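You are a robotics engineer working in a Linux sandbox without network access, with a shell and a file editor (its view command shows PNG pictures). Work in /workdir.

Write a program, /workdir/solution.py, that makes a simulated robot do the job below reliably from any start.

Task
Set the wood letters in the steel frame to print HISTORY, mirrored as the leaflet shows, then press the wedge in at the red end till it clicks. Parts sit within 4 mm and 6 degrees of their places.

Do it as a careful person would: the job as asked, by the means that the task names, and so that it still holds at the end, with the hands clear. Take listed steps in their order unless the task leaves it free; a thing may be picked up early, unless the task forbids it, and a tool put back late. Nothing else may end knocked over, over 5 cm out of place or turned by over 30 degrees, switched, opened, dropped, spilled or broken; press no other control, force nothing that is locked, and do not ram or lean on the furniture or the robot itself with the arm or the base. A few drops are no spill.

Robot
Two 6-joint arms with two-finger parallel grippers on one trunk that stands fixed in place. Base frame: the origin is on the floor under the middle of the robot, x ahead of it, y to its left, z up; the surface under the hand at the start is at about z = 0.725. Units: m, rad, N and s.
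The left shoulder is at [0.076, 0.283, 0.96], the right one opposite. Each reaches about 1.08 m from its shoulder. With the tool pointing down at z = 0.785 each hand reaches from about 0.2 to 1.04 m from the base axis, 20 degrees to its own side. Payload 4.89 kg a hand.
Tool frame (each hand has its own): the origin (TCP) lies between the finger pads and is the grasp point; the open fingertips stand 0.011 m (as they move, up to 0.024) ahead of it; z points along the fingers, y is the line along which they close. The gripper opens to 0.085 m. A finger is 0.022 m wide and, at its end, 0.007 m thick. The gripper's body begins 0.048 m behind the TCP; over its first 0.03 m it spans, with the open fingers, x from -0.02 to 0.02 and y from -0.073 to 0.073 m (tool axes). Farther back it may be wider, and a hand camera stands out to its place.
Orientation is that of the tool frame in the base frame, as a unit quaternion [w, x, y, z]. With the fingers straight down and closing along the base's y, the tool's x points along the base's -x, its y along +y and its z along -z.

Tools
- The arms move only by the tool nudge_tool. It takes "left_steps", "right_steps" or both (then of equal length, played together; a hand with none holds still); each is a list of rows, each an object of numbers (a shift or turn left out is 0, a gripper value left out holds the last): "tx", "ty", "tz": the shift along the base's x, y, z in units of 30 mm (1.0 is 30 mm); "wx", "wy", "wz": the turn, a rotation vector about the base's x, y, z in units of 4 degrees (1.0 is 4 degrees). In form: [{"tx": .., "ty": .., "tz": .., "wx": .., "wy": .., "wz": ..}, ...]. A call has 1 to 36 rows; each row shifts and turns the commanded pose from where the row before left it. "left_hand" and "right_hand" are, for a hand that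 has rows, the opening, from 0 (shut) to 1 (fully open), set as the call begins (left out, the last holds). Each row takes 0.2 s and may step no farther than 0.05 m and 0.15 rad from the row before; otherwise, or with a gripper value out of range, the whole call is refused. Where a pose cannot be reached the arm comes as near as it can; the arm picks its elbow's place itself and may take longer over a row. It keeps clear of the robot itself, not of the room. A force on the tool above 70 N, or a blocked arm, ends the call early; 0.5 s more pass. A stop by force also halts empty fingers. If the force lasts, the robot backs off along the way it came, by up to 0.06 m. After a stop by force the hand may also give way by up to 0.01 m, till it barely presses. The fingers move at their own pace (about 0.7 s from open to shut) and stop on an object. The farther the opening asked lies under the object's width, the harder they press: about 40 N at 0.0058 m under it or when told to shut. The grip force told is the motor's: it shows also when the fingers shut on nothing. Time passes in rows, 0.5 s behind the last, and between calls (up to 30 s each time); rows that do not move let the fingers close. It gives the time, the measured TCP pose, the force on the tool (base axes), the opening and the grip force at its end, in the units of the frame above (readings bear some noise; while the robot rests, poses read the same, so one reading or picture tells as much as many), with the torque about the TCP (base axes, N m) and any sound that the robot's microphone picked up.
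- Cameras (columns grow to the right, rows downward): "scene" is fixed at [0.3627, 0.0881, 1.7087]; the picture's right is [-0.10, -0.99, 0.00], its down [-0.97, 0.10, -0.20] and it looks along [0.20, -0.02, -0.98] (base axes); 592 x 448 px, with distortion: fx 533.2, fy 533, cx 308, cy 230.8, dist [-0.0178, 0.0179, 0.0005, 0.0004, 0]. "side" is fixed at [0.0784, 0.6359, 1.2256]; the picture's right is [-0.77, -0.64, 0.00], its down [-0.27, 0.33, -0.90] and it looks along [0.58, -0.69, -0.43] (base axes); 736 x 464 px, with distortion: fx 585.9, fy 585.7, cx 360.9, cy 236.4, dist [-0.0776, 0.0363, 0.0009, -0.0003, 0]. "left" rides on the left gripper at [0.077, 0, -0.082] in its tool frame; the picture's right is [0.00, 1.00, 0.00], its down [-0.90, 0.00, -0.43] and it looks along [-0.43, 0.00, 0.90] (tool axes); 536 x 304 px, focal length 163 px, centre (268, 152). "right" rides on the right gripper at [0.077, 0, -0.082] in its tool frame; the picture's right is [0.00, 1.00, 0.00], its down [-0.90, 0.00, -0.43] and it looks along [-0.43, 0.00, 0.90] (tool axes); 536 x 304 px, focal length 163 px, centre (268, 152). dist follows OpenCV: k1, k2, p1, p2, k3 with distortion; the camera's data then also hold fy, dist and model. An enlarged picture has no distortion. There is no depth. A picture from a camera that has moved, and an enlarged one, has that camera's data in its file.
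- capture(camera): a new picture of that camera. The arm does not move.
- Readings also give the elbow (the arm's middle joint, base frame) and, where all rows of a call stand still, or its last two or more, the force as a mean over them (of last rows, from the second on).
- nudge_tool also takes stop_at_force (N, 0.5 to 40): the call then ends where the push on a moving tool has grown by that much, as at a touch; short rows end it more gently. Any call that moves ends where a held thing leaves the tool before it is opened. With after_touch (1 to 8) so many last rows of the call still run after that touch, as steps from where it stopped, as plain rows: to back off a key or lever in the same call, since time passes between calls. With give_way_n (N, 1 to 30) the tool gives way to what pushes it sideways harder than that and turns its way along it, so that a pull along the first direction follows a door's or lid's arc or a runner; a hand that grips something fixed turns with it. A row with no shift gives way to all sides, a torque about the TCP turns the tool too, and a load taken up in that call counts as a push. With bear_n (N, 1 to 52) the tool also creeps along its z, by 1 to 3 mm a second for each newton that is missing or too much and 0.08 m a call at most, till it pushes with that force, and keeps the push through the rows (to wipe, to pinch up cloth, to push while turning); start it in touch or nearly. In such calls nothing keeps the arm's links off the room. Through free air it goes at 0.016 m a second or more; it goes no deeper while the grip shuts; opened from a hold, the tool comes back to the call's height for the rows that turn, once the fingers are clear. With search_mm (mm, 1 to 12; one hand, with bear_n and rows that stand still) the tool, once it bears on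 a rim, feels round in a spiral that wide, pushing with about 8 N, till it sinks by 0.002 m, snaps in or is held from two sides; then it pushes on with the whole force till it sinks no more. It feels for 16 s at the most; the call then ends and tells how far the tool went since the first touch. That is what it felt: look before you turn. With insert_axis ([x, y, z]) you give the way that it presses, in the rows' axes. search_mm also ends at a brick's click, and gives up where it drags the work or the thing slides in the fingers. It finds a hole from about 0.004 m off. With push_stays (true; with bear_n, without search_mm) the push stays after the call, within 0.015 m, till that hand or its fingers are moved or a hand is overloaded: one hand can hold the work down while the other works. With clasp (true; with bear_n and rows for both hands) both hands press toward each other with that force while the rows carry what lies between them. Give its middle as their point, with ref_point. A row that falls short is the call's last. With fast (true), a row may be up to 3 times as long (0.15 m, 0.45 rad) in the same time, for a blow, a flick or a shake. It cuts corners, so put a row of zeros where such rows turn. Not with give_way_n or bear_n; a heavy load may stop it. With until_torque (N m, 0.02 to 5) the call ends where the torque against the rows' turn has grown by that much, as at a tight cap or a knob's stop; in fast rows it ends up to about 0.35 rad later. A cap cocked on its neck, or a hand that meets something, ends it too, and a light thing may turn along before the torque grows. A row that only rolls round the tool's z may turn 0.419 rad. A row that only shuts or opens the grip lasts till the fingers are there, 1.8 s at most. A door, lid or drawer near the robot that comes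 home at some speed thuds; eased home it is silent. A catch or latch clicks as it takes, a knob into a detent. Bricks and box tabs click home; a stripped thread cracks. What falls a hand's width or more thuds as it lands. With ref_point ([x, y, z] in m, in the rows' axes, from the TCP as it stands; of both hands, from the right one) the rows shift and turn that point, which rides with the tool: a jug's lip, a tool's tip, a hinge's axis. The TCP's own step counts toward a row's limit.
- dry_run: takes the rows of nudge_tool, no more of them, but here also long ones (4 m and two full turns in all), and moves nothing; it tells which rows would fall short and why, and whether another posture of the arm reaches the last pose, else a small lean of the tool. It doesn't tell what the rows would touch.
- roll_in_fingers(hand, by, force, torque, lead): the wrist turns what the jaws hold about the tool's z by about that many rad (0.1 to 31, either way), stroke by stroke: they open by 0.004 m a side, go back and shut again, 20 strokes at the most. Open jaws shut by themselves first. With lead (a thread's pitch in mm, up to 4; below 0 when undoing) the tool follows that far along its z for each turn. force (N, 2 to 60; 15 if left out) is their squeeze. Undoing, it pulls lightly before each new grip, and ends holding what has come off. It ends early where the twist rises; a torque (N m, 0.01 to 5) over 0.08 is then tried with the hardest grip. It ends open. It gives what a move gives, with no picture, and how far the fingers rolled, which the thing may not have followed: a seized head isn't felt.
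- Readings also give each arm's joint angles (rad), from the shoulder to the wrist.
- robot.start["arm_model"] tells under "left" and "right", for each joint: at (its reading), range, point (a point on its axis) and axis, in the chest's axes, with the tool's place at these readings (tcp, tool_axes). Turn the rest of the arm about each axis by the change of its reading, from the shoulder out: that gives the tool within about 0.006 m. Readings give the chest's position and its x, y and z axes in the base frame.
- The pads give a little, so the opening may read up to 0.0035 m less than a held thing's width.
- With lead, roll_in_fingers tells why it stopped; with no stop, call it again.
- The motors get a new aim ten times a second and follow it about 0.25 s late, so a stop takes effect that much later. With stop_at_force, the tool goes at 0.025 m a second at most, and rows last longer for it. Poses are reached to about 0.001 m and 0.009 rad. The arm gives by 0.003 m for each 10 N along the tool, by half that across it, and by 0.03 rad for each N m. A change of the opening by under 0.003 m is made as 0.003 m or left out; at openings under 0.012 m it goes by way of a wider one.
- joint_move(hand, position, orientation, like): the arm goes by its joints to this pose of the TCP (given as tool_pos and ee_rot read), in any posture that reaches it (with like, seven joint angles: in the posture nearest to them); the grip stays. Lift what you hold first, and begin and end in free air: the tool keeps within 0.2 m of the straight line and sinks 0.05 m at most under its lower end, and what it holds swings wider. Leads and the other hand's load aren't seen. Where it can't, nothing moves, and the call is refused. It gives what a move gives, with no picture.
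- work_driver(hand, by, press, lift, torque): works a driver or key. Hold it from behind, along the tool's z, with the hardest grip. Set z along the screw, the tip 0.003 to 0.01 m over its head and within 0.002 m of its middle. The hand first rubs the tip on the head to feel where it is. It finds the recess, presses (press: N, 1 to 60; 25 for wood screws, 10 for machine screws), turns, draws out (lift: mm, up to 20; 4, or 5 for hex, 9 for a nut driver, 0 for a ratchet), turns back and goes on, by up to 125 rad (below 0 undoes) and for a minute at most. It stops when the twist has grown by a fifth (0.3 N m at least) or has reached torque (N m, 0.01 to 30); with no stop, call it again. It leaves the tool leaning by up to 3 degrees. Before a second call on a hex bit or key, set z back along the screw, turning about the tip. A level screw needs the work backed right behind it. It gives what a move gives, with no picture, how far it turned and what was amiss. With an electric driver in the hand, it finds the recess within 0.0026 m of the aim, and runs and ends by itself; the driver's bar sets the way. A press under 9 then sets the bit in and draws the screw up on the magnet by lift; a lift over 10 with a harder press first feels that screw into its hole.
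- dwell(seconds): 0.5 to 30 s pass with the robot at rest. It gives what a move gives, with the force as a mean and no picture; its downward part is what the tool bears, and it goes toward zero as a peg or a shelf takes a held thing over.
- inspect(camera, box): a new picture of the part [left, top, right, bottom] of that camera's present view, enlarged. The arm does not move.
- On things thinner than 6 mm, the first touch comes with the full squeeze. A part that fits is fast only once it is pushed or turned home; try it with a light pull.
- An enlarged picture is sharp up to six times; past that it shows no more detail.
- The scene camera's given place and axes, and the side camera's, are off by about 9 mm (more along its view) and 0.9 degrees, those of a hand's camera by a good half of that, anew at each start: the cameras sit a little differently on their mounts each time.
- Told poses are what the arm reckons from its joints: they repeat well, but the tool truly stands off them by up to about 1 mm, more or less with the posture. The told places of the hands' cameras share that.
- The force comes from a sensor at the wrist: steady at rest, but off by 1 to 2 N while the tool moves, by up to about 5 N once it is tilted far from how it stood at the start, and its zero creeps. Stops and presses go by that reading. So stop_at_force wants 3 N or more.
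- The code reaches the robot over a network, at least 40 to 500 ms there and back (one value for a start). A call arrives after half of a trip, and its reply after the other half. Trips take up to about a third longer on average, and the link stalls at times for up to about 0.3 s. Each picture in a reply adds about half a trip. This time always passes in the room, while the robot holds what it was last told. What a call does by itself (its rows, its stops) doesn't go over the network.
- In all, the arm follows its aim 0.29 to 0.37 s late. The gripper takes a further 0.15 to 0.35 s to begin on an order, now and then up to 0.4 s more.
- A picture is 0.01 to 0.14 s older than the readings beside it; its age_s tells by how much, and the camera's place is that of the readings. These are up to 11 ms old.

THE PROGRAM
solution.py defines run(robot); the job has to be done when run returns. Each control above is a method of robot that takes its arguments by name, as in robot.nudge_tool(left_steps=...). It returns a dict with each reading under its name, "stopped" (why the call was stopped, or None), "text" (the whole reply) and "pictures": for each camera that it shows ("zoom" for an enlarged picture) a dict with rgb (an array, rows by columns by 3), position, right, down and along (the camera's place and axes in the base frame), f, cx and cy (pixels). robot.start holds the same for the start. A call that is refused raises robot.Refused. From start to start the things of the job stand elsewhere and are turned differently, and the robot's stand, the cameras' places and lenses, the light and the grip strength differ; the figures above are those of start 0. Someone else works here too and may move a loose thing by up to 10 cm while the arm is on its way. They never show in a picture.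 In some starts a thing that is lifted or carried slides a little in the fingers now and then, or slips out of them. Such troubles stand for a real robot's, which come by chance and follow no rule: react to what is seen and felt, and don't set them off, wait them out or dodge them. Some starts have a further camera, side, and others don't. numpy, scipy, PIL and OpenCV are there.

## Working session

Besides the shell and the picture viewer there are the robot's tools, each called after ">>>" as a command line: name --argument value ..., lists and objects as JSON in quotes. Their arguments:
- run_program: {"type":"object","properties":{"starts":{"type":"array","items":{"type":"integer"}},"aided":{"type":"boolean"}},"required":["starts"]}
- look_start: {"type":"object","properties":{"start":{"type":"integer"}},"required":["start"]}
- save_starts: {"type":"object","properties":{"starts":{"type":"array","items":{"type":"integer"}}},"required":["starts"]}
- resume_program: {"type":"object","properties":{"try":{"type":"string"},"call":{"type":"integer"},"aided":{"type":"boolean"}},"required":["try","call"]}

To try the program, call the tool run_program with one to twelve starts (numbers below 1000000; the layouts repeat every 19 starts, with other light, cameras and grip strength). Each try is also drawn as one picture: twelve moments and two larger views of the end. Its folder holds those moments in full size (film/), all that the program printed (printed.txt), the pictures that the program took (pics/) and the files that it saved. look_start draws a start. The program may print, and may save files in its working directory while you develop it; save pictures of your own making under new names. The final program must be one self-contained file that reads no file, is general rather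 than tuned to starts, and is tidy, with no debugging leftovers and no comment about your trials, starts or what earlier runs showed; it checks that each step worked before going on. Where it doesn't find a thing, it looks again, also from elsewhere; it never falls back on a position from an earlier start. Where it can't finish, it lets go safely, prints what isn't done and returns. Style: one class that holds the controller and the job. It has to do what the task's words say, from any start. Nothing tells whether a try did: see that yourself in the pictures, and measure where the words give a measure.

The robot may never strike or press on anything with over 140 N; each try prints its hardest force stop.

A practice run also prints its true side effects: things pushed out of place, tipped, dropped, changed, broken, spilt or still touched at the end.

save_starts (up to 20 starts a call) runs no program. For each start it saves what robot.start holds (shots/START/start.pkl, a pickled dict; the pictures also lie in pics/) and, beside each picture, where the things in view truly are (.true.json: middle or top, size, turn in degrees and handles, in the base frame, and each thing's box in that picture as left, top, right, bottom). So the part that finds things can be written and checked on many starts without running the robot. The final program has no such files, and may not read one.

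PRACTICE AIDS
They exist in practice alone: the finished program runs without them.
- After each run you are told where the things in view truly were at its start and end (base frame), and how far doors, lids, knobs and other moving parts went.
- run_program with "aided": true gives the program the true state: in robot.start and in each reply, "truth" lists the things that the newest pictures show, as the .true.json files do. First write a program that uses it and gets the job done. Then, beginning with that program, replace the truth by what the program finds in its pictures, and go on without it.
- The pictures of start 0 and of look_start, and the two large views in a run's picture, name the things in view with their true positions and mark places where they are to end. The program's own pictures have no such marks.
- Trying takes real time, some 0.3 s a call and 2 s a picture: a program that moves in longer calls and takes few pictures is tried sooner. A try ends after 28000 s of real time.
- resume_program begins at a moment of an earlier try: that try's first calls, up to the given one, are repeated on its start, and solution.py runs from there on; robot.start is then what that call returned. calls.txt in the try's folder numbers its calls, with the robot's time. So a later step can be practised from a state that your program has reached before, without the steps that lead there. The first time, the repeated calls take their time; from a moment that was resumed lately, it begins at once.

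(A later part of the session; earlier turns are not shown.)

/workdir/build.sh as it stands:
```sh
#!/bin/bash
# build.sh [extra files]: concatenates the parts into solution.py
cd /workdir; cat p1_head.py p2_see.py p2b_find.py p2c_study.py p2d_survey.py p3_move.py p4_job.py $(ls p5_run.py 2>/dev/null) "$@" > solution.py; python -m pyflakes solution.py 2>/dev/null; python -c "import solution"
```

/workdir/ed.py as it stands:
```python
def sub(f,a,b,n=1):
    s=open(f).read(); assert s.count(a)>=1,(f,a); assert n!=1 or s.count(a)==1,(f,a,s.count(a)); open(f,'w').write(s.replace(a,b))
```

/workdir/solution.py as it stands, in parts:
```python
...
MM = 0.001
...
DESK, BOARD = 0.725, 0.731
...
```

```bash
cd /workdir && cat p2b_find.py p2c_study.py
```

```text
    def solve_mount(self, hand, name, sightings):
        """Finds the camera's true place from (view, fitted pose) pairs of one part; returns the misfit."""
        points = self.models[name].points[::4]
        seen = [self.project(view, carry(pose, points)) for view, pose in sightings]
        first = sightings[0][1]

        def misfit(values):
            self.mount[hand] = make_pose(values[:3], turn(values[3:6]))
            placed = carry(shifted(first, values[6:9], values[9:]), points)
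            errors = [(self.project(view, placed) - pixels).ravel() * self.pixel_size(view, first[:3, 3])
                      for (view, _), pixels in zip(sightings, seen)]
            return np.concatenate([*errors, values[:3] * 0.1, values[3:6] * 0.06]) / MM

        values = least_squares(misfit, np.zeros(12), x_scale=0.01).x
        return shifted(first, values[6:9], values[9:]), np.sqrt(np.mean(misfit(values) ** 2)) * MM

    # ---------------------------------------------------------------- close looks

    def nearer_hand(self, point):
        """The hand to look with: the one that holds something has to stay in use."""
        if self.held:
            return self.held.hand
        return min(SIDE, key=lambda hand: self.stretch(hand, point))

    def look_from(self, hand, point, radius, twist=0.0, tilt=0.0, aside=(0, 0)):
        """Looks at the point from above it, or from as near to that as reach and furniture allow."""
        axes = self.wrist(hand, point, -Z)[0] @ turn(twist * Z) @ turn(tilt * Y)
        above = self.raised(make_pose(point - axes @ (*aside, 0.08), axes))
        homeward = np.array([0.45, 0.2 * SIDE[hand], above[2, 3] + 0.05]) - above[:3, 3]
        for share in np.linspace(0, 1, 21):
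            pose = shifted(above, share * homeward)
            if self.reaches(hand, pose) and self.clearance(pose, FULL_OPENING, []) > AMPLE_ROOM:
                break
        self.travel(hand, pose, opening=None if self.held else FULL_OPENING)
        return self.look(hand, point, radius)

    def search_near(self, name, views, guess, limit=14 * MM):
        """Looks for an upright letter close to the guess, also turned the way in which it is easily mistaken."""
        yaws = grid((0, np.pi / 2 if name in REVERSIBLE else np.pi), spread(5 * DEG, 5 * DEG)).sum(1)
        guesses = leaning([guess @ make_pose(axes=turn(yaw * Z)) for yaw in yaws], 14 * DEG)
        shifts = grid(spread(limit, 1.5 * MM), spread(limit, 1.5 * MM), spread(6 * MM, 6 * MM))
        return self.search(name, views, guesses, shifts, 2 * MM, tries=12)

    def search_widely(self, name, views, point):
        """Looks for a part round the point, lying on any of its faces and perhaps propped up on something."""
        shifts = grid(spread(36 * MM, 3 * MM), spread(36 * MM, 3 * MM), np.arange(-5, 27, 6) * MM)
        shifts = shifts[self.vacant(np.array([*point[:2], BOARD + BODY / 2]) + shifts, name)]
        yaws = np.arange(0, 2 * np.pi, 12 * DEG)
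        others = (X, Y, -Z) if name in REVERSIBLE else (X, -X, Y, -Y, -Z)
        groups = [[resting(name, point, up, yaw) for up in ups for yaw in yaws] for ups in ([Z], others)]
        fits = [(None, 0.0)]
        for angle in (0, 18 * DEG, 36 * DEG):
            pose, score = best_fit(fits)
            if len(shifts) and not borne_out(name, pose, score - 0.08):
                fits += [self.search(name, views, leaning(group, angle), shifts, 3 * MM, tries=20, wary=True)
                         for group in groups]
        return best_fit(fits)

    def vacant(self, points, name):
        """Which points could be the middle of this part, given everything else."""
        gaps = [box_distance(points, solid) for solid in self.solids((name,)) + self.furniture]
        return np.min([np.ones(len(points)), *gaps], axis=0) > 5 * MM

    def upper_side(self, name, view, pose):
        """The colours that a view shows on the upper side of a part."""
        up = axis_up(pose)
        points = carry(pose, (grid(*[spread(0.35, 0.07)] * 3) * (1 - np.abs(up)) + up / 2) * size_of(name))
        return self.sample(view.colour, self.project(view, points[None]))[0]

    def stripe_seen(self, view, frame):
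        """For each visible place across the frame's stripe, whether it is redder there than on the rail beside it."""
        points = carry(frame, grid((-118 * MM, -113 * MM, -105 * MM), np.array([-31, -27, 27, 31]) * MM, [RIM]))
        pixels = self.project(view, points)
        visible = np.all((pixels > 0) & (pixels < view.size - 1), 1)
        visible &= ~hidden(points, self.camera(view)[:3, 3], view.fingers + self.solids((FRAME,)))
        *stripe, rail = (self.sample(view.colour, pixels[None])[0] @ REDNESS).reshape(3, -1)
        return (np.min(stripe, 0) - rail > 0.15)[visible.reshape(3, -1).all(0)].tolist()

    def plausible(self, name, views, pose):
        """Whether a thing can lie there, and its upper side has the colour and the markings that it should."""
        if name == FRAME:
            return mostly([red for view in views for red in self.stripe_seen(view, pose)])
        colours = np.array([self.upper_side(name, view, pose) for view in views])
        red = np.median(colours @ REDNESS) > 0.35
        blank = np.ptp(np.percentile(colours @ OFF_INK, (10, 90), axis=1), axis=0).min() < 0.35
        return (red == (name == WEDGE) and (red or blank or axis_up(pose)[2] > 0) and pose[2, 3] > DESK + 6 * MM
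                and self.vacant(pose[None, :3, 3], name)[0])

    def accept(self, name, views, pose, score):
        """Takes a fit for the place of a loose part if the pictures bear it out."""
        if not borne_out(name, pose, score) or not self.plausible(name, views, pose):
            return False
        self.poses[name], self.sightings[name] = pose, views
        return True

    def study(self, name, guess, thorough=True):
        """Measures a part that may lie about there; tells whether it was found."""
        self.poses.pop(name, None)
        point = guess[:3, 3]
        if name != WEDGE and axis_up(guess)[2] > 0:
            views = [self.look_from(self.nearer_hand(point), point, 36 * MM)]
            if self.accept(name, views, *self.search_near(name, views, guess)) or not thorough:
                return name in self.poses
        return self.identify([name], point)

    def identify(self, names, point):
        """Looks at a place from three sides; tells whether one of these parts lies there, any way up."""
        views = [self.look_from(self.nearer_hand(point), point, 50 * MM, twist * DEG) for twist in (-120, 0, 120)]
        fits = {name: self.search_widely(name, views, point) for name in names}
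        name = max(fits, key=lambda name: fits[name][1])
        return self.accept(name, views, *fits[name])

    def study_frame(self, guess):
        """Measures the frame from two sides; tells whether it was found."""
        self.poses.pop(FRAME, None)
        point = guess[:3, 3]
        hand = self.nearer_hand(point)
        across = wrap(2 * self.twist(hand, make_pose(point, guess[:3, :3] @ pointing_down(90 * DEG)))) / 2
        views = [self.look_from(hand, point, 0.1, across - np.copysign(twist, across)) for twist in (0, 150 * DEG)]
        red_end = make_pose((PATCH[0, 0], 0, 0))
        swung = [guess @ red_end @ make_pose(axes=turn(yaw * Z)) @ np.linalg.inv(red_end)
                 for yaw in spread(9 * DEG, 1.5 * DEG)]
        guesses = [pose @ make_pose(axes=turn(dip * Y)) for pose in swung for dip in spread(2.5 * DEG, 2.5 * DEG)]
        shifts = grid(spread(16 * MM, 2 * MM), spread(16 * MM, 2 * MM), (-3 * MM, 0))
        pose, score = self.search(FRAME, views, guesses, shifts, 2.5 * MM, tries=8, wary=True)
        if borne_out(FRAME, pose, score):
            self.poses[FRAME] = pose
        return FRAME in self.poses

    def calibrate(self, hand, name, guess, tolerance):
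        """Finds how the camera truly sits on the hand, from views all round one letter."""
        sightings, pose = [], guess
        for twist, tilt, *aside in ((0, 0, 0, 0), (0, 22, 0, 55), (0, 0, 60, 0), (-85, 0, 0, 0),
                                    (0, -18, 0, -55), (85, 0, 30, 0), (0, 0, 0, 0)):
            view = self.look_from(hand, pose[:3, 3], 40 * MM, twist * DEG, tilt * DEG, np.array(aside) * MM)
            pose, score = self.search_near(name, [view], pose, 24 * MM)
            if not borne_out(name, pose, score):
                return
            sightings.append((view, pose))
        views = [view for view, _ in sightings]
        pose, misfit = self.solve_mount(hand, name, sightings)
        if misfit < tolerance and self.accept(name, views[-2:], *self.fit(name, views, pose)):
            colours = self.upper_side(name, views[0], pose)
            self.wood_hue[hand] = colours[colours[:, 0] >= np.percentile(colours[:, 0], 90), 1:].mean(0)
            self.calibrated.add(hand)
        else:
            self.mount[hand] = np.eye(4)
```

```bash
cd /workdir && cat p2d_survey.py p3_move.py
```

```text
    # ---------------------------------------------------------------- searching the desk

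    def find_leaflet(self):
        """Finds the sloping plane on which two pictures, taken side by side, look alike."""
        views = []
        for y in (0.10, 0.0):
            self.travel("left", make_pose((0.61, y, 0.98), pointing_down(0, -20 * DEG)))
            views.append(self.snap("left", (0.5, 0.4), 0.4))
        up_slope, across = np.arange(0.01, 0.2, 3 * MM), spread(0.24, 3 * MM)
        sheet = grid(up_slope, across, [0]).reshape(len(up_slope), -1, 3)

        def likeness(plane):
            pictures = [self.sample(view.colour, self.project(view, carry(plane, sheet))) for view in views]
            first, second = (np.tanh(np.diff(cv2.GaussianBlur(picture, (0, 0), 1), axis=1) / 0.04)
                             for picture in pictures)
            return np.mean(first * second) - 0.25 * np.mean((first - second) ** 2)

        plane = max((make_pose((foot, 0, DESK), turn(yaw * Z) @ turn(-LEAFLET_SLOPE * Y))
                     for foot in np.arange(0.62, 0.9, 3 * MM) for yaw in spread(14 * DEG, 2 * DEG)), key=likeness)
        place, half = box((-0.2, -0.6, -0.4), (0.32, 0.6, 0))
        self.furniture = [(plane @ place, half)]

    def find_tray(self, view):
        """Puts boxes round the blue tray and the paper racks behind it."""
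        plan, places, seen = self.plan_view(view, view.colour, DESK, 2 * MM)
        blue = cv2.morphologyEx(np.uint8(seen & (plan[..., 2] - plan[..., 1] > 0.7)), cv2.MORPH_OPEN, np.ones((7, 7)))
        if blue.sum() > 2000:
            labels = cv2.connectedComponents(blue)[1]
            low, high = np.percentile(places[labels == np.bincount(labels[labels > 0]).argmax()], (0.2, 99.8), axis=0)
            self.furniture[1:] = [box((*low, DESK), (*high, DESK + TRAY_HEIGHT)),
                                  box((high[0], low[1], DESK), (high[0] + 0.3, high[1] + 0.02, DESK + 0.3))]

    def overlook(self, hand, x, y, tilt):
        """A picture of much of the desk, from high above it."""
        self.travel(hand, make_pose((x, y * SIDE[hand], 1.01), pointing_down(0, tilt)),
                    opening=None if self.held else FULL_OPENING)
        return self.snap(hand, (0.5, 0.35), 0.35)

    def take_overviews(self, x, y, tilt):
        hands = [self.held.hand] if self.held else sorted(SIDE, key=self.parked)
        self.overviews = {hand: self.overlook(hand, x, 0 if self.held else y, tilt) for hand in hands}

    def candidates(self, names):
        """Places in the overviews that look like these things from above, as (name, pose), best first."""
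        letters = {name: (glyph_outlines(name), -size_of(name)[:2] / 2, size_of(name)[:2] / 2)
                   for name in names if name in WORD}
        half = size_of(WEDGE)[:2] / 2
        reds = {WEDGE: ([rectangle(-half, half)], -half - 9 * MM, half + 9 * MM),
                FRAME: ([rectangle(*STRIPE), rectangle(*PATCH)], (-0.131, -0.04), (-0.065, 0.04))}
        reds = {name: shape for name, shape in reds.items() if name in names}
        matches = []
        for view in self.overviews.values():
            matches += self.match_patterns(view, view.colour @ -OFF_INK, BOARD + BODY + RELIEF, letters)
            matches += self.match_patterns(view, view.colour @ REDNESS, BOARD + RIM, reds)
        matches.sort(key=lambda match: -match[0])
        return [(name, shifted(pose, (BOARD + (name != FRAME) * BODY / 2 - pose[2, 3]) * Z))
                for score, name, pose in matches if score > 0.6]

    def bare_blocks(self):
        """Places in the overviews that look like a letter that does not show its face, best first."""
        half, matches = np.array([12, 19]) * MM, []
        shape = {"block": ([rectangle(-half, half)], -half - 9 * MM, half + 9 * MM)}
        middle = grid(spread(6 * MM, 2 * MM), spread(8 * MM, 2 * MM), [0])[None]
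        for view in self.overviews.values():
            for score, _, pose in self.match_patterns(view, view.colour @ GREEN, BOARD + BODY, shape):
                hue = np.median(self.sample(view.colour, self.project(view, carry(pose, middle)))[0], axis=0)[1:]
                matches.append((score - np.linalg.norm(hue - self.wood_hue[view.hand]), pose[:3, 3] - BODY / 2 * Z))
        return [point for score, point in sorted(matches, key=lambda match: -match[0]) if score > 0.35]

    def try_bare_blocks(self):
        """Looks closely at the likeliest of those places as long as a letter is missing."""
        tried = []
        for point in self.bare_blocks():
            if (self.missing(WORD) and len(tried) <= len(self.missing(WORD)) and self.vacant(point[None], None)[0]
                    and all(np.linalg.norm(point - other) > 0.025 for other in tried)
                    and not self.identify(self.missing(WORD), point)):
                tried.append(point)

    def try_candidates(self, names):
        """Looks closely at the likeliest places of each of these things until it is found."""
        tried = {name: [] for name in names}
        for name, pose in self.candidates(names):
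            point = carry(pose, PATCH[0, 0] * X + RIM * Z) if name == FRAME else pose[:3, 3]
            if (name not in self.poses and self.vacant(point[None], name)[0] and len(tried[name]) < 2
                    and all(np.linalg.norm(point - other) > 0.02 for other in tried[name])):
                tried[name].append(point)
                if name == FRAME:
                    self.study_frame(pose)
                else:
                    self.study(name, pose, thorough=False)

    def calibrate_hands(self):
        """Calibrates each hand's camera on a wide letter that it reaches with ease; on others if need be."""
        letters = {}
        for name, pose in self.candidates([name for name in WORD if WIDTH[name] > 20 * MM]):
            if self.vacant(pose[None, :3, 3], name)[0]:
                letters.setdefault(name, pose)
        for hand in sorted(SIDE, key=self.parked):
            stretch = {name: self.stretch(hand, pose[:3, 3]) for name, pose in letters.items()}
            within_reach = [name for name in sorted(letters, key=stretch.get) if stretch[name] < ARM_STRETCH - 0.15]
            for name, tolerance in zip(within_reach * 2, (0.28 * MM, 0.36 * MM, 0.45 * MM)):
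                if hand not in self.calibrated:
                    self.calibrate(hand, name, letters[name], tolerance)

    def missing(self, names=(FRAME, *PARTS)):
        return [name for name in names if name not in self.poses and name not in self.seated
                and not (self.held and self.held.name == name)]

    def search_desk(self):
        """Finds whatever has no known place, looking from other places as long as something is left."""
        for attempt, station in enumerate(OVERVIEWS):
            if not self.missing():
                return
            if attempt > 1 and not self.held:
                self.poses = {}
            self.take_overviews(*station)
            if len(self.calibrated) < len(SIDE):
                self.find_tray(self.overviews["right"])
                self.calibrate_hands()
                if len(self.calibrated) < len(SIDE):
                    continue
                self.find_tray(self.overviews["right"])
            for names in ((FRAME,), WORD, (WEDGE,)):
                self.try_candidates(self.missing(names))
            if self.missing(WORD):
                self.try_bare_blocks()
        if self.missing():
            raise Unfinished(f"could not find: {', '.join(self.missing())}")

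    def free_spots(self, name):
        """Looks for bare places with room round them that both hands reach; the nearest to the part come first."""
        start = self.pose_of(name)[:3, 3]
        view = self.overlook(self.nearer_hand(start), *NEAR_OVERVIEW)
        spots = grid(np.arange(0.36, 0.66, 0.02), spread(0.24, 0.03), [BOARD])
        patches = spots[:, None] + grid(spread(36 * MM, 2 * MM), spread(36 * MM, 2 * MM), [0])
        bareness = self.sample(1 - np.linalg.norm(self.edge_field(view, 1), axis=2), self.project(view, patches)).min(1)
        room = np.min([box_distance(spots, solid) for solid in self.solids() + self.furniture], axis=0)
        spots = [spot for spot in spots[(bareness > 0.65) & (room > 0.055)]
                 if all(self.reaches(hand, make_pose(spot + 0.03 * Z, pointing_down(0))) for hand in SIDE)]
        return sorted(spots, key=lambda spot: np.linalg.norm(spot - start))

    # ---------------------------------------------------------------- moving the arms

    def tool(self, hand):
        w, x, y, z = self.reading[f"{hand}_ee_rot"]
        return make_pose(self.reading[f"{hand}_tool_pos"], Rotation.from_quat([x, y, z, w]).as_matrix())

    def opening(self, hand):
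        return self.reading[f"{hand}_width"]

    def wrist(self, hand, position, ahead):
        """The tool's axes with the last joint at zero, and the first wrist joint's place from the shoulder."""
        pivot, offset = self.shoulder[hand]
        centre = position - WRIST_TO_TCP * ahead - pivot
        bearing = np.arctan2(centre[1], centre[0]) - np.arcsin(np.clip(offset / np.hypot(*centre[:2]), -1, 1))
        across = turn(bearing * Z) @ Y
        back = np.cross(across, ahead) / np.linalg.norm(np.cross(across, ahead))
        return np.column_stack([back, np.cross(ahead, back), ahead]), centre + WRIST_LINK * back - offset * across

    def stretch(self, hand, position, ahead=-Z):
        return np.linalg.norm(self.wrist(hand, position, ahead)[1])

    def twist(self, hand, pose):
        """The last joint's angle at this pose of the tool."""
        x, y, _ = pose[:3, 0] @ self.wrist(hand, pose[:3, 3], pose[:3, 2])[0]
        return np.arctan2(y, x)

    def reaches(self, hand, pose):
        """Whether the arm gets to the pose and lifts from it, with its wrist well above the desk."""
        joint = self.wrist(hand, pose[:3, 3], pose[:3, 2])[1]
        lift = max(TRAVEL_HEIGHT - pose[2, 3], 0) * Z
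        return (0.25 < np.linalg.norm(joint) and np.linalg.norm(joint + lift) < ARM_STRETCH
                and abs(self.twist(hand, pose)) < TWIST_LIMIT and joint[2] + self.shoulder[hand][0][2] > DESK + 0.11)

    def way(self, hand, start, goal, step):
        """Poses along the straight line, with the wrist turning the way round that its range allows."""
        lean, twists = swing(start[:3, 2], goal[:3, 2]), (self.twist(hand, start), self.twist(hand, goal))
        count = int(np.linalg.norm(goal[:3, 3] - start[:3, 3]) / step) + 1
        while True:
            poses = [start]
            for share in np.arange(1, count + 1) / count:
                position = start[:3, 3] + share * (goal[:3, 3] - start[:3, 3])
                axes = self.wrist(hand, position, turn(share * lean) @ start[:3, 2])[0]
                poses.append(make_pose(position, axes @ turn(np.interp(share, (0, 1), twists) * Z)))
            widest = max(np.linalg.norm(turn_between(*pair)) for pair in zip(poses, poses[1:]))
            if widest < 0.145:
                return poses[1:]
            count = int(count * min(widest / 0.145, 2)) + 1

    def move(self, hand, *goals, opening=None, step=0.04, **options):
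        """Takes the tool through the goals; tells whether it got there without being stopped."""
        poses = [self.aim[hand]]
        for goal in goals:
            poses += self.way(hand, poses[-1], goal, step)
        steps = [np.r_[(end[:3, 3] - start[:3, 3]) / ROW_SHIFT, turn_between(start, end) / ROW_TURN]
                 for start, end in zip(poses, poses[1:])]
        rows = [dict(zip(("tx", "ty", "tz", "wx", "wy", "wz"), values)) for values in np.round(steps, 5).tolist()]
        if opening is not None:
            options[f"{hand}_hand"] = float(np.clip(opening / FULL_OPENING, 0, 1))
        for first in range(0, len(rows), ROWS_PER_CALL):
            self.reading = self.robot.nudge_tool(**{f"{hand}_steps": rows[first:first + ROWS_PER_CALL]}, **options)
            if all(name in self.seated for name in WORD) and re.search(r"heard:.*(snap|click)", self.reading["text"]):
                self.clicked = True
            if self.reading["stopped"]:
                break

        # The commanded pose is not told: it is reckoned from the rows and drawn toward the measured one.
        tool, stop = self.tool(hand), self.reading["stopped"] or ""
        miss = tool[:3, 3] - poses[-1][:3, 3]
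        arrived = not stop and np.linalg.norm(miss) < 4 * MM
        self.moves_reckoned[hand] = min(self.moves_reckoned[hand] + 1, 4) if arrived else 0
        share = 1 / max(self.moves_reckoned[hand], 1)
        self.aim[hand] = shifted(poses[-1], share * miss, share * turn_between(poses[-1], tool))

        held = self.held
        if held and held.hand == hand and (self.opening(hand) < held.width - 6 * MM or "left the tool" in stop):
            self.unchecked, self.held = (held.name, resting(held.name, tool[:3, 3], Z, heading(tool @ held.grip))), None
            raise Setback(f"{held.name} slipped out of the fingers")
        return arrived

    def set_fingers(self, hand, opening):
        self.move(hand, self.aim[hand], opening=opening)

    def raised(self, pose):
        return shifted(pose, max(TRAVEL_HEIGHT - pose[2, 3], 0) * Z)

    def travel(self, hand, goal, opening=None):
        """Goes over everything on the desk to a pose in free air, after sending the other hand aside."""
        if goal[1, 3] * SIDE[hand] < PARKING[1]:
            self.park(*(other for other in SIDE if other != hand))
        for _ in range(2):
            stations = [self.aim[hand], self.raised(self.aim[hand]), self.raised(goal)]
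            stations = [pose for before, pose in zip(stations, stations[1:])
                        if not np.allclose(pose, before, atol=2 * MM) and not np.allclose(pose, goal, atol=2 * MM)]
            if self.move(hand, *stations, goal, opening=opening):
                return
            if self.reading["stopped"]:
                break
        raise Setback(f"the {hand} arm did not get where it had to go")

    def parked(self, hand):
        return np.linalg.norm(self.aim[hand][:3, 3] - PARKING * (1, SIDE[hand], 1)) < 0.01

    def park(self, hand):
        if not self.parked(hand):
            self.travel(hand, make_pose(PARKING * (1, SIDE[hand], 1), pointing_down(0)))

    def clearance(self, pose, opening, obstacles, floor=BOARD - 2 * MM):
        """The least gap between the hand at this pose and the obstacles, the furniture or the floor."""
        points = carry(pose, hand_points(round(opening, 3)))
        return min([points[:, 2].min() - floor] + [box_distance(points, solid).min() for solid in obstacles]
                   + [box_distance(points, solid).min() - 5 * MM for solid in self.furniture])
```

```bash
cd /workdir && cat p4_job.py p5_run.py
```

```text
    # ---------------------------------------------------------------- choosing grasps

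    def effort(self, hand, tool):
        return self.stretch(hand, tool[:3, 3], tool[:3, 2]) + 0.03 * abs(self.twist(hand, tool))

    def rank(self, name, options, needed):
        """Plans for the (hand, grasp) pairs that reach the part and leave the fingers room, best first."""
        obstacles, plans = self.solids((name,)) + self.bumps, []
        for hand, grasp in options:
            tool = self.poses[name] @ grasp.tool
            if not self.reaches(hand, tool):
                continue
            shut = self.clearance(tool, grasp.width, obstacles)
            room, margin = max((min(self.clearance(tool, grasp.width + 2 * margin, obstacles), shut, margin), margin)
                               for margin in (7 * MM, 5 * MM, 3 * MM))
            if room >= needed:
                merit = min(room, AMPLE_ROOM) - 2 * MM * self.effort(hand, tool) - grasp.drawback
                plans.append(SimpleNamespace(**vars(grasp), hand=hand, opening=grasp.width + 2 * margin, merit=merit))
        return sorted(plans, key=lambda plan: -plan.merit)

    def seat(self, name, gap=0.0):
        """Where the part belongs, in the frame's axes, with a gap left to what it is set against.

        A letter is set against the one before it. The wedge locks only against the wall at the red end.
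        """
        start = min([SLOT[0]] + [self.seated[other][0, 3] - WIDTH[other] / 2
                                 for other in PARTS[:PARTS.index(name)] if other in self.seated])
        offset = min(gap, (start + SLOT[0] - WIDTH[name]) / 2) + WIDTH[name] / 2
        return make_pose((offset - SLOT[0] if name == WEDGE else start - offset, 0, FLOOR + BODY / 2))

    def plan_setting(self, name, needed):
        """The best way to take an upright part by its ends and bring it to its seat."""
        if axis_up(self.poses[name])[2] < 1:
            return None
        # The pads keep toward the red end, so that they do not rub on the neighbour.
        aside = min((WIDTH[name] - PAD_WIDTH) / 2 - 2 * MM, 0)
        options = []
        for hand, closing, yaw, higher in product(SIDE, (Y, -Y), ways_round(name), (0, 2 * MM)):
            tip = np.array([aside, 0, TIP_OVER_FOOT + higher - BODY / 2])
            grasp = make_grasp(name, Z, closing, tip, drawback=higher)
            tool = self.poses[FRAME] @ self.seat(name) @ grasp.tool
            if (all(self.reaches(hand, shifted(tool, side * tool[:3, 0], side * 3 * Z)) for side in (-0.05, 0.05))
                    and abs(self.twist(hand, tool)) < TWIST_LIMIT - 0.15
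                    and self.clearance(tool, LENGTH + 7 * MM, []) > AMPLE_ROOM):
                grasp.tool = make_pose(axes=turn(yaw * Z)) @ grasp.tool
                options.append((hand, grasp))
        return next(iter(self.rank(name, options, needed)), None)

    def choose_resting(self, name, hand, grip, width, up, spots):
        """A pose on a free spot, with this axis up, in which the hand can leave the part."""
        obstacles, inverse_grip = self.solids((name,)), np.linalg.inv(grip)
        poses = [resting(name, spot, up, yaw) for spot in spots[:16] for yaw in np.arange(12) * 30 * DEG]
        for pose in sorted(poses, key=lambda pose: abs(self.twist(hand, pose @ inverse_grip))
                           + 5 * np.linalg.norm(pose[:3, 3] - spots[0])):
            tool = pose @ inverse_grip
            if (self.reaches(hand, tool) and self.clearance(tool, width, [], BOARD) > 1.5 * MM
                    and self.clearance(tool, width + 12 * MM, obstacles, 0) > 16 * MM):
                return pose
        return None

    def plan_laying(self, name, grasps, new_up, needed, spots):
        """The best way to take a part by one of the grasps and lay it on one of the spots with this axis up."""
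        for plan in self.rank(name, product(SIDE, grasps), needed):
            plan.goal = self.choose_resting(name, plan.hand, plan.grip, plan.width, new_up, spots)
            if plan.goal is not None:
                return plan
        return None

    def plan_turning(self, name, needed, spots):
        """A quarter turn that brings the part's face up, or nearer to that."""
        up = axis_up(self.poses[name])
        if up[2] > 0:
            return None
        new_up = X if up[2] else Z
        axis, half = np.cross(new_up, up), size_of(name) / 2
        grasps = [make_grasp(name, up, sign * axis, up * (np.abs(up) @ half - depth)
                             + new_up * (np.abs(new_up) @ half - new_depth), -sign * lean * DEG,
                             drawback=0.4 * (20 * MM - depth - new_depth))
                  for sign in (1, -1) for lean in (22, 30)
                  for depth in (9 * MM, 7 * MM, 5 * MM) for new_depth in (7 * MM, 5 * MM)]
        return self.plan_laying(name, grasps, new_up, needed, spots)

    def plan_shifting(self, name, needed, spots):
        """A move to a free spot, with the part the same way up."""
        up, half = axis_up(self.poses[name]), size_of(name) / 2
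        grasps = [make_grasp(name, up, closing, up * (np.abs(up) @ half - depth) + np.cross(up, closing) * aside, lean,
                             drawback=0.1 * abs(aside) + 2 * MM * abs(lean) + 8 * MM - depth + abs(closing[2]) * MM)
                  for closing in (X, -X, Y, -Y, Z, -Z) if not closing @ up for depth in (8 * MM, 6 * MM, 4 * MM)
                  for aside, lean in ((0, 0), (8 * MM, 0), (-8 * MM, 0), (0, 20 * DEG), (0, -20 * DEG))]
        return self.plan_laying(name, grasps, up, needed, spots)

    # ---------------------------------------------------------------- handling the parts

    def hovering(self, tool):
        """The pose from which the tool comes straight in along its fingers."""
        return shifted(tool, -tool[:3, 2] * np.clip((TRAVEL_HEIGHT - tool[2, 3]) / -tool[2, 2], 0.03, 0.07))

    def pick(self, name, plan):
        hand, known = plan.hand, self.poses[name]
        self.travel(hand, self.hovering(known @ plan.tool), opening=plan.opening)
        view = self.look(hand, known[:3, 3], 32 * MM)
        pose, score = self.fit(name, [view], known)
        if not borne_out(name, pose, score, expected=True) or np.linalg.norm(pose[:2, 3] - known[:2, 3]) > 3.5 * MM:
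            self.study(name, known, thorough=False)
            raise Setback(f"{name} is no longer where it was seen")
        self.poses[name] = self.fit(name, [*self.sightings[name], view], known)[0]

        tool = self.poses[name] @ plan.tool
        arrived = self.move(hand, self.hovering(tool), tool, step=5 * MM, stop_at_force=8)
        fingertips = [(self.tool(hand) @ pose, half) for pose, half in hand_solids(plan.opening)[:2]]
        if arrived:
            self.set_fingers(hand, 0)
            if abs(self.opening(hand) - plan.width + 1.5 * MM) < 4 * MM:
                self.held = SimpleNamespace(name=name, hand=hand, width=plan.width, grip=plan.grip)
                self.bumps = []
                del self.poses[name]
                self.move(hand, self.raised(tool), step=15 * MM)
                return
            self.set_fingers(hand, plan.opening)
        self.move(hand, self.hovering(tool), step=15 * MM)
        if self.study(name, known) and np.linalg.norm(self.poses[name][:3, 3] - known[:3, 3]) < 3 * MM:
            self.bumps += fingertips
        raise Setback(f"the fingers did not get hold of {name}")

    def measure_grip(self, view):
        """Finds how the part lies between the pads; tells whether it was seen there."""
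        held, tool = self.held, self.tool(self.held.hand)
        if held.name in WORD:
            # The ink's ends merge with the dark pads, so edges next to the pads are left out.
            view = copy(view)
            view.fingers = [(pose, half + 3 * MM * Y) for pose, half in view.fingers]
        guesses = [shifted(tool @ held.grip, rotation=angle * tool[:3, 1]) for angle in spread(30 * DEG, 6 * DEG)]
        shifts = grid(spread(9 * MM, 1.5 * MM), [0], spread(9 * MM, 1.5 * MM)) @ tool[:3, :3].T
        pose, score = self.search(held.name, [view], guesses, shifts, 2 * MM, tries=8,
                                  freedom=BETWEEN_PADS, axes=tool[:3, :3])
        if seen := borne_out(held.name, pose, score, expected=True):
            held.grip = np.linalg.inv(tool) @ pose
        return seen

    def release(self, extra):
        """Opens the fingers a little and lifts them off; returns the pose in which the part was left."""
        held, pose = self.held, self.pose_of(self.held.name)
        self.held = None
        self.set_fingers(held.hand, held.width + extra)
        self.move(held.hand, self.raised(self.aim[held.hand]), step=15 * MM)
        return pose

    def lay_down(self, goal=None):
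        """Sets the held part down by feel, at the goal or else on any free spot; returns where it was left."""
        held = self.held
        if goal is None:
            last, up = self.aim[held.hand], axis_up(self.pose_of(held.name))
            goal = self.choose_resting(held.name, held.hand, held.grip, held.width, up, self.free_spots(held.name))
        tool = last if goal is None else goal @ np.linalg.inv(held.grip)
        self.travel(held.hand, shifted(tool, 20 * MM * Z))
        drop = (tool @ held.grip)[2, 3] - DESK
        self.move(held.hand, shifted(tool, -drop * Z), step=2.5 * MM, stop_at_force=4)
        return self.release(12 * MM)

    def sink(self, hand, entry):
        """Lowers the tool to this pose in the slot, by feel if the part meets the rim."""
        across, normal = self.poses[FRAME][:3, 1:3].T

        # A push bends the arm outward, which jams a part on the far rail but helps it off the near one.
        outward = (entry[:3, 3] - self.shoulder[hand][0]) * (1, 1, 0)
        start = shifted(entry, 32 * MM * normal - 0.6 * MM * across * (across @ outward) / np.linalg.norm(outward))
        self.move(hand, start, step=20 * MM)
        for step in (4 * MM, 2 * MM):
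            height = (start[:3, 3] - entry[:3, 3]) @ normal
            self.move(hand, shifted(start, (1.2 * MM - height) * normal), step=step, stop_at_force=12)
            start = self.tool(hand)
            if not 4 * MM < (start[:3, 3] - entry[:3, 3]) @ normal < RIM:
                return
        self.move(hand, *[self.aim[hand]] * 4, bear_n=8, search_mm=3)

    def insert(self):
        """Lowers the held part into the slot and slides it up to its neighbour."""
        name, hand = self.held.name, self.held.hand
        before = PARTS[max(PARTS.index(name) - 1, 0)]
        for gap in (2 * MM, 3 * MM, 4 * MM):
            # The camera has to see the held part, the rails and the neighbour all at once.
            frame, seat = self.poses[FRAME], self.seat(name)
            tool = self.raised(frame @ seat @ np.linalg.inv(self.held.grip))
            neighbour = carry(frame, seat[:3, 3] + (WIDTH[name] / 2 + 12 * MM) * X)
            sideways = tool[:3, 0] * (1, 1, 0)
            tool = shifted(tool, sideways * ((neighbour - tool[:3, 3]) @ sideways - 30 * MM))
            if not self.reaches(hand, tool):
                break
            self.travel(hand, tool)
            view = self.look(hand, carry(tool, np.array([0.015, 0, 0.025])), 54 * MM)
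            if not self.measure_grip(view):
                break
            in_place = self.follow_frame(view)
            if not (self.check_seat(before, view) if before in self.seated else in_place):
                self.doubt_frame = True
                raise Setback("the frame or the letters in it are not where they were")

            frame, inverse_grip = self.poses[FRAME], np.linalg.inv(self.held.grip)
            entry, home = (frame @ self.seat(name, clear) @ inverse_grip for clear in (gap, -MM))
            if entry[:3, 2] @ -frame[:3, 2] < np.cos(20 * DEG):
                break
            self.sink(hand, entry)
            _, across, height = (self.tool(hand)[:3, 3] - entry[:3, 3]) @ frame[:3, :3]
            if height < 4 * MM:
                self.move(hand, shifted(home, frame[:3, :3] @ (0, across, max(height, MM))), step=MM, stop_at_force=8)
                return self.release(7 * MM)
        return None

    def follow_frame(self, view):
        """Corrects the frame's place from a view; tells whether it is still about where it was."""
        frame = self.poses[FRAME]
        shows_end = not self.seated or self.stripe_seen(view, frame)
        pose, score = self.fit(FRAME, [view], frame, freedom=SAME_LEVEL if shows_end else SIDEWAYS_ONLY,
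                               axes=frame[:3, :3])
        stripe = self.stripe_seen(view, pose)
        if seen := borne_out(FRAME, pose, score, expected=True) and (len(stripe) < 3 or mostly(stripe)):
            self.poses[FRAME] = pose
        return seen

    def note_if_seated(self, name, pose):
        """Counts a part as set if it stands in the slot, the right way round and up to its neighbour."""
        seat, found = self.seat(name), np.linalg.inv(self.poses[FRAME]) @ pose
        angle = min(np.linalg.norm(turn_between(shifted(seat, rotation=yaw * Z), found)) for yaw in ways_round(name))
        along, across, height = found[:3, 3] - seat[:3, 3]
        slack, play = ((6, 4, 8), 10) if name == WEDGE else ((3.5, 2.5, 3), 8)
        if np.any(np.array([abs(along), abs(across), height]) > np.array(slack) * MM) or angle > play * DEG:
            return False
        self.poses.pop(name, None)
        self.seated[name] = seat if name == WEDGE else make_pose((found[0, 3], *seat[1:3, 3]))
        return True

    def unseat(self, name):
        """Counts a set part as loose again; it will be looked for where it was."""
        self.unchecked = (name, self.pose_of(name))
        del self.seated[name]

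    def check_seat(self, name, view):
        """Tells whether the view shows the part in its seat, and notes it as set if so."""
        seat = self.poses[FRAME] @ self.seat(name)
        shifts = grid(spread(6 * MM, 1.5 * MM), [0], np.arange(-1.5, 4, 1.5) * MM) @ seat[:3, :3].T
        # Too little shows of the wedge, or of a letter behind the held part, to tell its tilt.
        freedom = SAME_TILT if name == WEDGE or self.held else ANY_WAY
        pose, score = best_fit([self.fit(name, [view], seat, 2 * MM, freedom),
                                self.search(name, [view], [seat], shifts, 2 * MM, freedom=freedom)])

        # One view tells the distance only roughly, so the seat's height helps out.
        sight = pose[:3, 3] - self.camera(view)[:3, 3]
        pose = shifted(pose, sight / sight[2] * np.clip(seat[2, 3] - pose[2, 3], -2 * MM, 4 * MM))
        return borne_out(name, pose, score, expected=True) and self.note_if_seated(name, pose)

    def set_part(self, name, plan):
        self.pick(name, plan)
        left_at = self.insert()
        if left_at is None:
            self.study(name, self.lay_down())
            self.doubt_frame = True
            raise Setback(f"{name} did not go into the slot")
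        view = self.look(plan.hand, left_at[:3, 3], 55 * MM)
        if not self.check_seat(name, view):
            self.unchecked, self.doubt_frame = (name, left_at), True
            raise Setback(f"{name} is not seen in its place")

    def check_line(self, frame_is_sure=False):
        """Looks over the set parts; those that are not in their places count as loose again."""
        names = [name for name in PARTS if name in self.seated]
        for group in (names[first:first + 3] for first in range(0, len(names), 3)):
            middle = np.mean([self.pose_of(name)[:3, 3] for name in group], axis=0)
            hand = self.nearer_hand(self.poses[FRAME][:3, 3])
            twist = self.twist(hand, make_pose(middle, self.poses[FRAME][:3, :3] @ pointing_down(90 * DEG)))
            view = self.look_from(hand, middle, 45 * MM, wrap(2 * twist) / 2)
            in_place = self.follow_frame(view) or frame_is_sure
            stray = next((name for name in group if not self.check_seat(name, view)), None)
            if stray and in_place:
                self.unseat(stray)
                raise Setback(f"{stray} is not seen in its place")
            if stray:
                self.doubt_frame = True
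                raise Setback("the frame is not where it was")

    def bear_down(self, hand):
        """Presses harder and harder till the wedge clicks; failing that, drags it to the red end and tries again."""
        redward = -self.poses[FRAME][:3, 0]
        for drag in (0.5 * MM, 5 * MM):
            self.move(hand, *[self.aim[hand]] * 8, bear_n=5)
            self.move(hand, shifted(self.aim[hand], drag * redward), step=0.4 * MM, bear_n=5)
            for force in (12, 20, 28, 36, 44, 52):
                if self.clicked or self.reading["stopped"]:
                    return
                # The arm bends under the push, which would shove the wedge sideways.
                side_load = np.array(self.reading[f"{hand}_ft_force"]) * (1, 1, 0)
                goal = shifted(self.aim[hand], SIDE_GIVE * (side_load + 0.12 * force * redward))
                self.move(hand, *[goal] * 8, bear_n=force)

    def press_wedge(self):
        """Sets the shut fingers on the wedge and presses it in."""
        pushes = [make_grasp(WEDGE, Z, closing, BODY / 2 * Z).tool for closing in (X, -X)]
        options = [(hand, push) for hand, push in product(SIDE, pushes)
                   if self.reaches(hand, self.pose_of(WEDGE) @ push)
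                   and self.clearance(self.pose_of(WEDGE) @ push, 0, []) > AMPLE_ROOM]
        if not options:
            raise Unfinished("neither hand gets at the wedge")
        hand, push = min(options, key=lambda option: self.effort(option[0], self.pose_of(WEDGE) @ option[1]))
        self.travel(hand, self.raised(self.pose_of(WEDGE) @ push), opening=0)
        if not self.follow_frame(self.look(hand, self.pose_of(WEDGE)[:3, 3], 50 * MM)):
            self.doubt_frame = True
            raise Setback("the frame is not where it was")

        tool = self.pose_of(WEDGE) @ push
        self.move(hand, shifted(tool, 15 * MM * Z), shifted(tool, -5 * MM * Z), step=3 * MM, stop_at_force=4)
        if -4 * MM < self.tool(hand)[2, 3] - tool[2, 3] < 9 * MM:
            self.bear_down(hand)
            self.move(hand, *[self.aim[hand]] * 8, bear_n=3)    # eases the push off
        self.move(hand, shifted(self.aim[hand], 30 * MM * Z), step=2.5 * MM)
        self.travel(hand, self.raised(tool))
        if not self.clicked:
            self.unseat(WEDGE)
            raise Setback("the wedge did not click")

    # ---------------------------------------------------------------- the job

    def catch_up(self):
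        """Finds again whatever a setback has left in doubt."""
        if self.doubt_frame:
            if FRAME not in self.poses or not self.study_frame(self.poses[FRAME]):
                self.search_desk()
            self.doubt_frame = False
            self.check_line(frame_is_sure=True)
        if self.unchecked:
            name, pose = self.unchecked
            if self.held:
                self.study(self.held.name, self.lay_down())
            self.unchecked = None
            self.study(name, pose)
        self.search_desk()
        if self.held:
            self.study(self.held.name, self.lay_down())
            self.search_desk()

    def in_the_way(self, name):
        """Of the later parts that lie in the slot already, the one nearest to the red end."""
        inverse = np.linalg.inv(self.poses[FRAME])
        places = {other: (inverse @ self.pose_of(other))[:2, 3] for other in PARTS[PARTS.index(name) + 1:]}
        return min((other for other, place in places.items() if np.all(np.abs(place) < SLOT)),
                   key=lambda other: places[other][0], default=None)

    def advance(self, name):
        """Takes a loose part one step toward its place: into the slot, face up, or out of a tight spot."""
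        if self.note_if_seated(name, self.poses[name]):
            return
        if self.clicked:
            raise Unfinished(f"the line is locked, but {name} is not seen in its place")
        blocker = self.in_the_way(name)
        if blocker in self.seated:
            return self.unseat(blocker)
        crowd = [other for other in PARTS if other != name and other in self.poses
                 and np.linalg.norm(self.poses[other][:3, 3] - self.poses[name][:3, 3]) < 0.08]
        moves = [(blocker, self.plan_shifting)] if blocker else [
            (name, self.plan_turning), *product([name, *crowd], [self.plan_shifting])]
        for needed in (ENOUGH_ROOM, 0.5 * MM):
            if not blocker and (plan := self.plan_setting(name, needed)):
                return self.set_part(name, plan)
            spots = self.free_spots(blocker or name)
            for part, make_plan in moves:
                if plan := make_plan(part, needed, spots):
                    self.pick(part, plan)
                    self.study(part, self.lay_down(plan.goal))
                    return
        if not self.bumps:
            raise Unfinished(f"there is no way to take hold of {blocker or name}")
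        self.bumps = []

    def work(self):
        self.find_leaflet()
        for _ in range(MOST_STEPS):
            try:
                self.catch_up()
                loose = [name for name in PARTS if name not in self.seated]
                if loose == [WEDGE]:
                    self.check_line()
                if loose:
                    self.advance(loose[0])
                elif not self.clicked:
                    self.press_wedge()
                else:
                    return self.check_line()
            except Setback as setback:
                print(f"Trying again: {setback}.")
        raise Unfinished("too many attempts have failed")

    def withdraw(self):
        """Sets down what is held and takes both hands away."""
        for _ in range(3):
            try:
                if self.held:
                    self.lay_down()
                for hand in SIDE:
                    self.park(hand)
                return
            except (Setback, self.robot.Refused) as trouble:
                print(f"Trying again: {trouble}.")

    def run(self):
        try:
            self.work()
            print(f"{WORD} is set and the wedge has clicked home.")
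        except Exception as trouble:    # whatever it is, the hands still have to let go safely
            undone = [f"{name} is not set" for name in PARTS if name not in self.seated]
            if not self.clicked:
                undone.append("the wedge is not locked")
            print(f"Stopped: {trouble}. Not done: {', '.join(undone) or 'the last look at the line'}.")
        self.withdraw()


def run(robot):
    Typesetter(robot).run()
```

```bash
cd /workdir && python - <<'E'
from ed import sub
sub('p2c_study.py','pose[2, 3] > DESK + 6 * MM','pose[2, 3] > DESK')
E
sed -n 62,73p p2c_study.py; ./build.sh dev.py; tail -5 solution.py; cat dev.py
```

```text
    def plausible(self, name, views, pose):
        """Whether a thing can lie there, and its upper side has the colour and the markings that it should."""
        if name == FRAME:
            return mostly([red for view in views for red in self.stripe_seen(view, pose)])
        colours = np.array([self.upper_side(name, view, pose) for view in views])
        red = np.median(colours @ REDNESS) > 0.35
        blank = np.ptp(np.percentile(colours @ OFF_INK, (10, 90), axis=1), axis=0).min() < 0.35
        return (red == (name == WEDGE) and (red or blank or axis_up(pose)[2] > 0) and pose[2, 3] > DESK
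                and self.vacant(pose[None, :3, 3], name)[0])

    def accept(self, name, views, pose, score):
def run(robot):
    tee=Tee(); sys.stdout=tee; t=time.process_time(); s=Dev(robot)
    try: s.run()
    except Exception: traceback.print_exc(file=sys.stdout)
    print('SUM cpu',round(time.process_time()-t)); tee.flush(); sys.stdout=tee.out; s.dump()

import pickle, traceback, time, sys
def desc(p):
    return f"{np.round(p[:3,3]*1000,1)} yaw {np.degrees(np.arctan2(p[1,0],p[0,0])):.1f} up {np.round(p[2,:3],3)}"
def tname(n): return {'wedge':'red locking wedge','frame':'steel type frame'}.get(n,'wood letter '+n.lower())
QUIET=False
class Tap:
    def __init__(s,r): s.r=r; s.start=r.start; s.Refused=r.Refused; s.n=0; s.truth={t['name']:t for t in r.start.get('truth',[])}
    def __getattr__(s,k):
        def f(**a):
            o=getattr(s.r,k)(**a); s.n+=1
            for t in o.get('truth',[]): s.truth[t['name']]=t
            if k=='nudge_tool':
                h='left' if 'left_steps' in a else 'right'
                opt={k:round(v,3) if isinstance(v,float) else v for k,v in a.items() if 'steps' not in k}
                if not QUIET: print(f"  #{s.n} t={o['time']:.0f} {h[0]} x{len(a[h+'_steps'])} {opt} -> {np.round(np.array(o[h+'_tool_pos'])*1000,1).tolist()} F{o[h+'_ft_force']} w{o[h+'_width']*1000:.1f} {(o['stopped'] or '')[:90]}")
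                extra=[l for l in o['text'].split('\n') if not l.startswith(('left_','right_','time','chest','truth','stopped')) and 'joints allow' not in l]
                if any(extra): print('     TEXT',' | '.join(extra)[:400])
            return o
        return f
class Dev(Typesetter):
    def __init__(s,r):
        super().__init__(Tap(r)); s.log=[]; s.pics=[]
    def develop(s,hand,picture):
        v=super().develop(hand,picture); v.id=len(s.pics); v.rgb=picture['rgb']
        s.pics.append(dict(picture,hand=hand,tool=(s.tool(hand)[:3,3],s.tool(hand)[:3,:3]),width=s.opening(hand),mount=s.mount[hand].copy(),call=s.robot.n,
            poses=dict(s.poses),seated=dict(s.seated),held=s.held and dict(vars(s.held))))
        return v
    depth=0
    def note(s,what,name,views,r):
        print(f"    {what} {name} v{[v.id for v in views]} {r[1]:.2f} {desc(r[0])}"); s.log.append((name,[v.id for v in views],r[0],r[1],{h:m.copy() for h,m in s.mount.items()}))
    def fit(s,name,views,*a,**k):
        r=super().fit(name,views,*a,**k)
        if not s.depth: s.note('fit',name,views,r)
        return r
    def search(s,name,views,*a,**k):
        s.depth+=1; t=time.time(); r=super().search(name,views,*a,**k); s.depth-=1
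        s.note(f'search({time.time()-t:.1f}s)',name,views,r); return r
    def solve_mount(s,hand,*a):
        r=super().solve_mount(hand,*a); m=s.mount[hand]
        print('    mount',hand,np.round(m[:3,3]*1000,1),np.round(turn_between(np.eye(4),m)/DEG,2),'misfit',round(r[1]*1000,3)); return r
    def measure_grip(s,view):
        g=s.held.grip; r=super().measure_grip(view)
        print('    grip change',np.round((s.held.grip[:3,3]-g[:3,3])*1000,1),np.round(turn_between(g,s.held.grip)/DEG,1)); return r
    def check_seat(s,name,*a):
        seat=s.seat(name); r=super().check_seat(name,*a); f=np.linalg.inv(s.poses[FRAME])@max(s.log[-2:],key=lambda l:l[3])[2]
        print('    seat',name,r,np.round((f[:3,3]-seat[:3,3])*1000,1),np.round(turn_between(seat,f)/DEG,1)); return r
    def pick(s,name,plan):
        print(f"PICK {name} {plan.hand} merit {plan.merit*1000:.1f} opening {plan.opening*1000:.0f} width {plan.width*1000:.0f}", desc(plan.goal) if hasattr(plan,'goal') else ''); return super().pick(name,plan)
    def find_leaflet(s):
        super().find_leaflet(); print('LEAFLET',desc(s.furniture[0][0]@np.linalg.inv(box((-0.2, -0.6, -0.4), (0.32, 0.6, 0))[0])))
    def find_tray(s,v):
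        super().find_tray(v); print('TRAY',[(np.round((p[:2,3]-h[:2])*1000),np.round((p[:2,3]+h[:2])*1000)) for p,h in s.furniture[1:2]])
    def plausible(s,name,views,pose):
        r=super().plausible(name,views,pose)
        if not r and not s.depth: print('    implausible',name)
        return r
    def calibrate(s,hand,*a):
        super().calibrate(hand,*a); print('    wood',s.wood_hue.get(hand))
    def identify(s,names,point):
        print('IDENTIFY',names,np.round(point*1000)); return super().identify(names,point)
    def work(s):
        try: return super().work()
        except Unfinished: raise
        except Exception: traceback.print_exc(file=sys.stdout); raise
    def dump(s):
        for p in s.pics: p['rgb']=np.asarray(p['rgb'],np.uint8)
        pickle.dump((s.pics,s.log,s.furniture),open('dev.pkl','wb'))

class Tee:
    def __init__(s): s.f=open('log.txt','w'); s.out=sys.stdout; s.buf=''
    def write(s,t):
        s.f.write(t); s.buf+=t
        while '\n' in s.buf:
            l,s.buf=s.buf.split('\n',1)
            if l.startswith(('Trying','Stopped','HISTORY','Trace','  File','SUM')) or 'Error' in l: s.out.write(l+'\n')
    def flush(s): s.f.flush()
def run(robot):
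    tee=Tee(); sys.stdout=tee; t=time.process_time(); s=Dev(robot)
    try: s.run()
    except Exception: traceback.print_exc(file=sys.stdout)
    print('SUM cpu',round(time.process_time()-t)); tee.flush(); sys.stdout=tee.out; s.dump()
```

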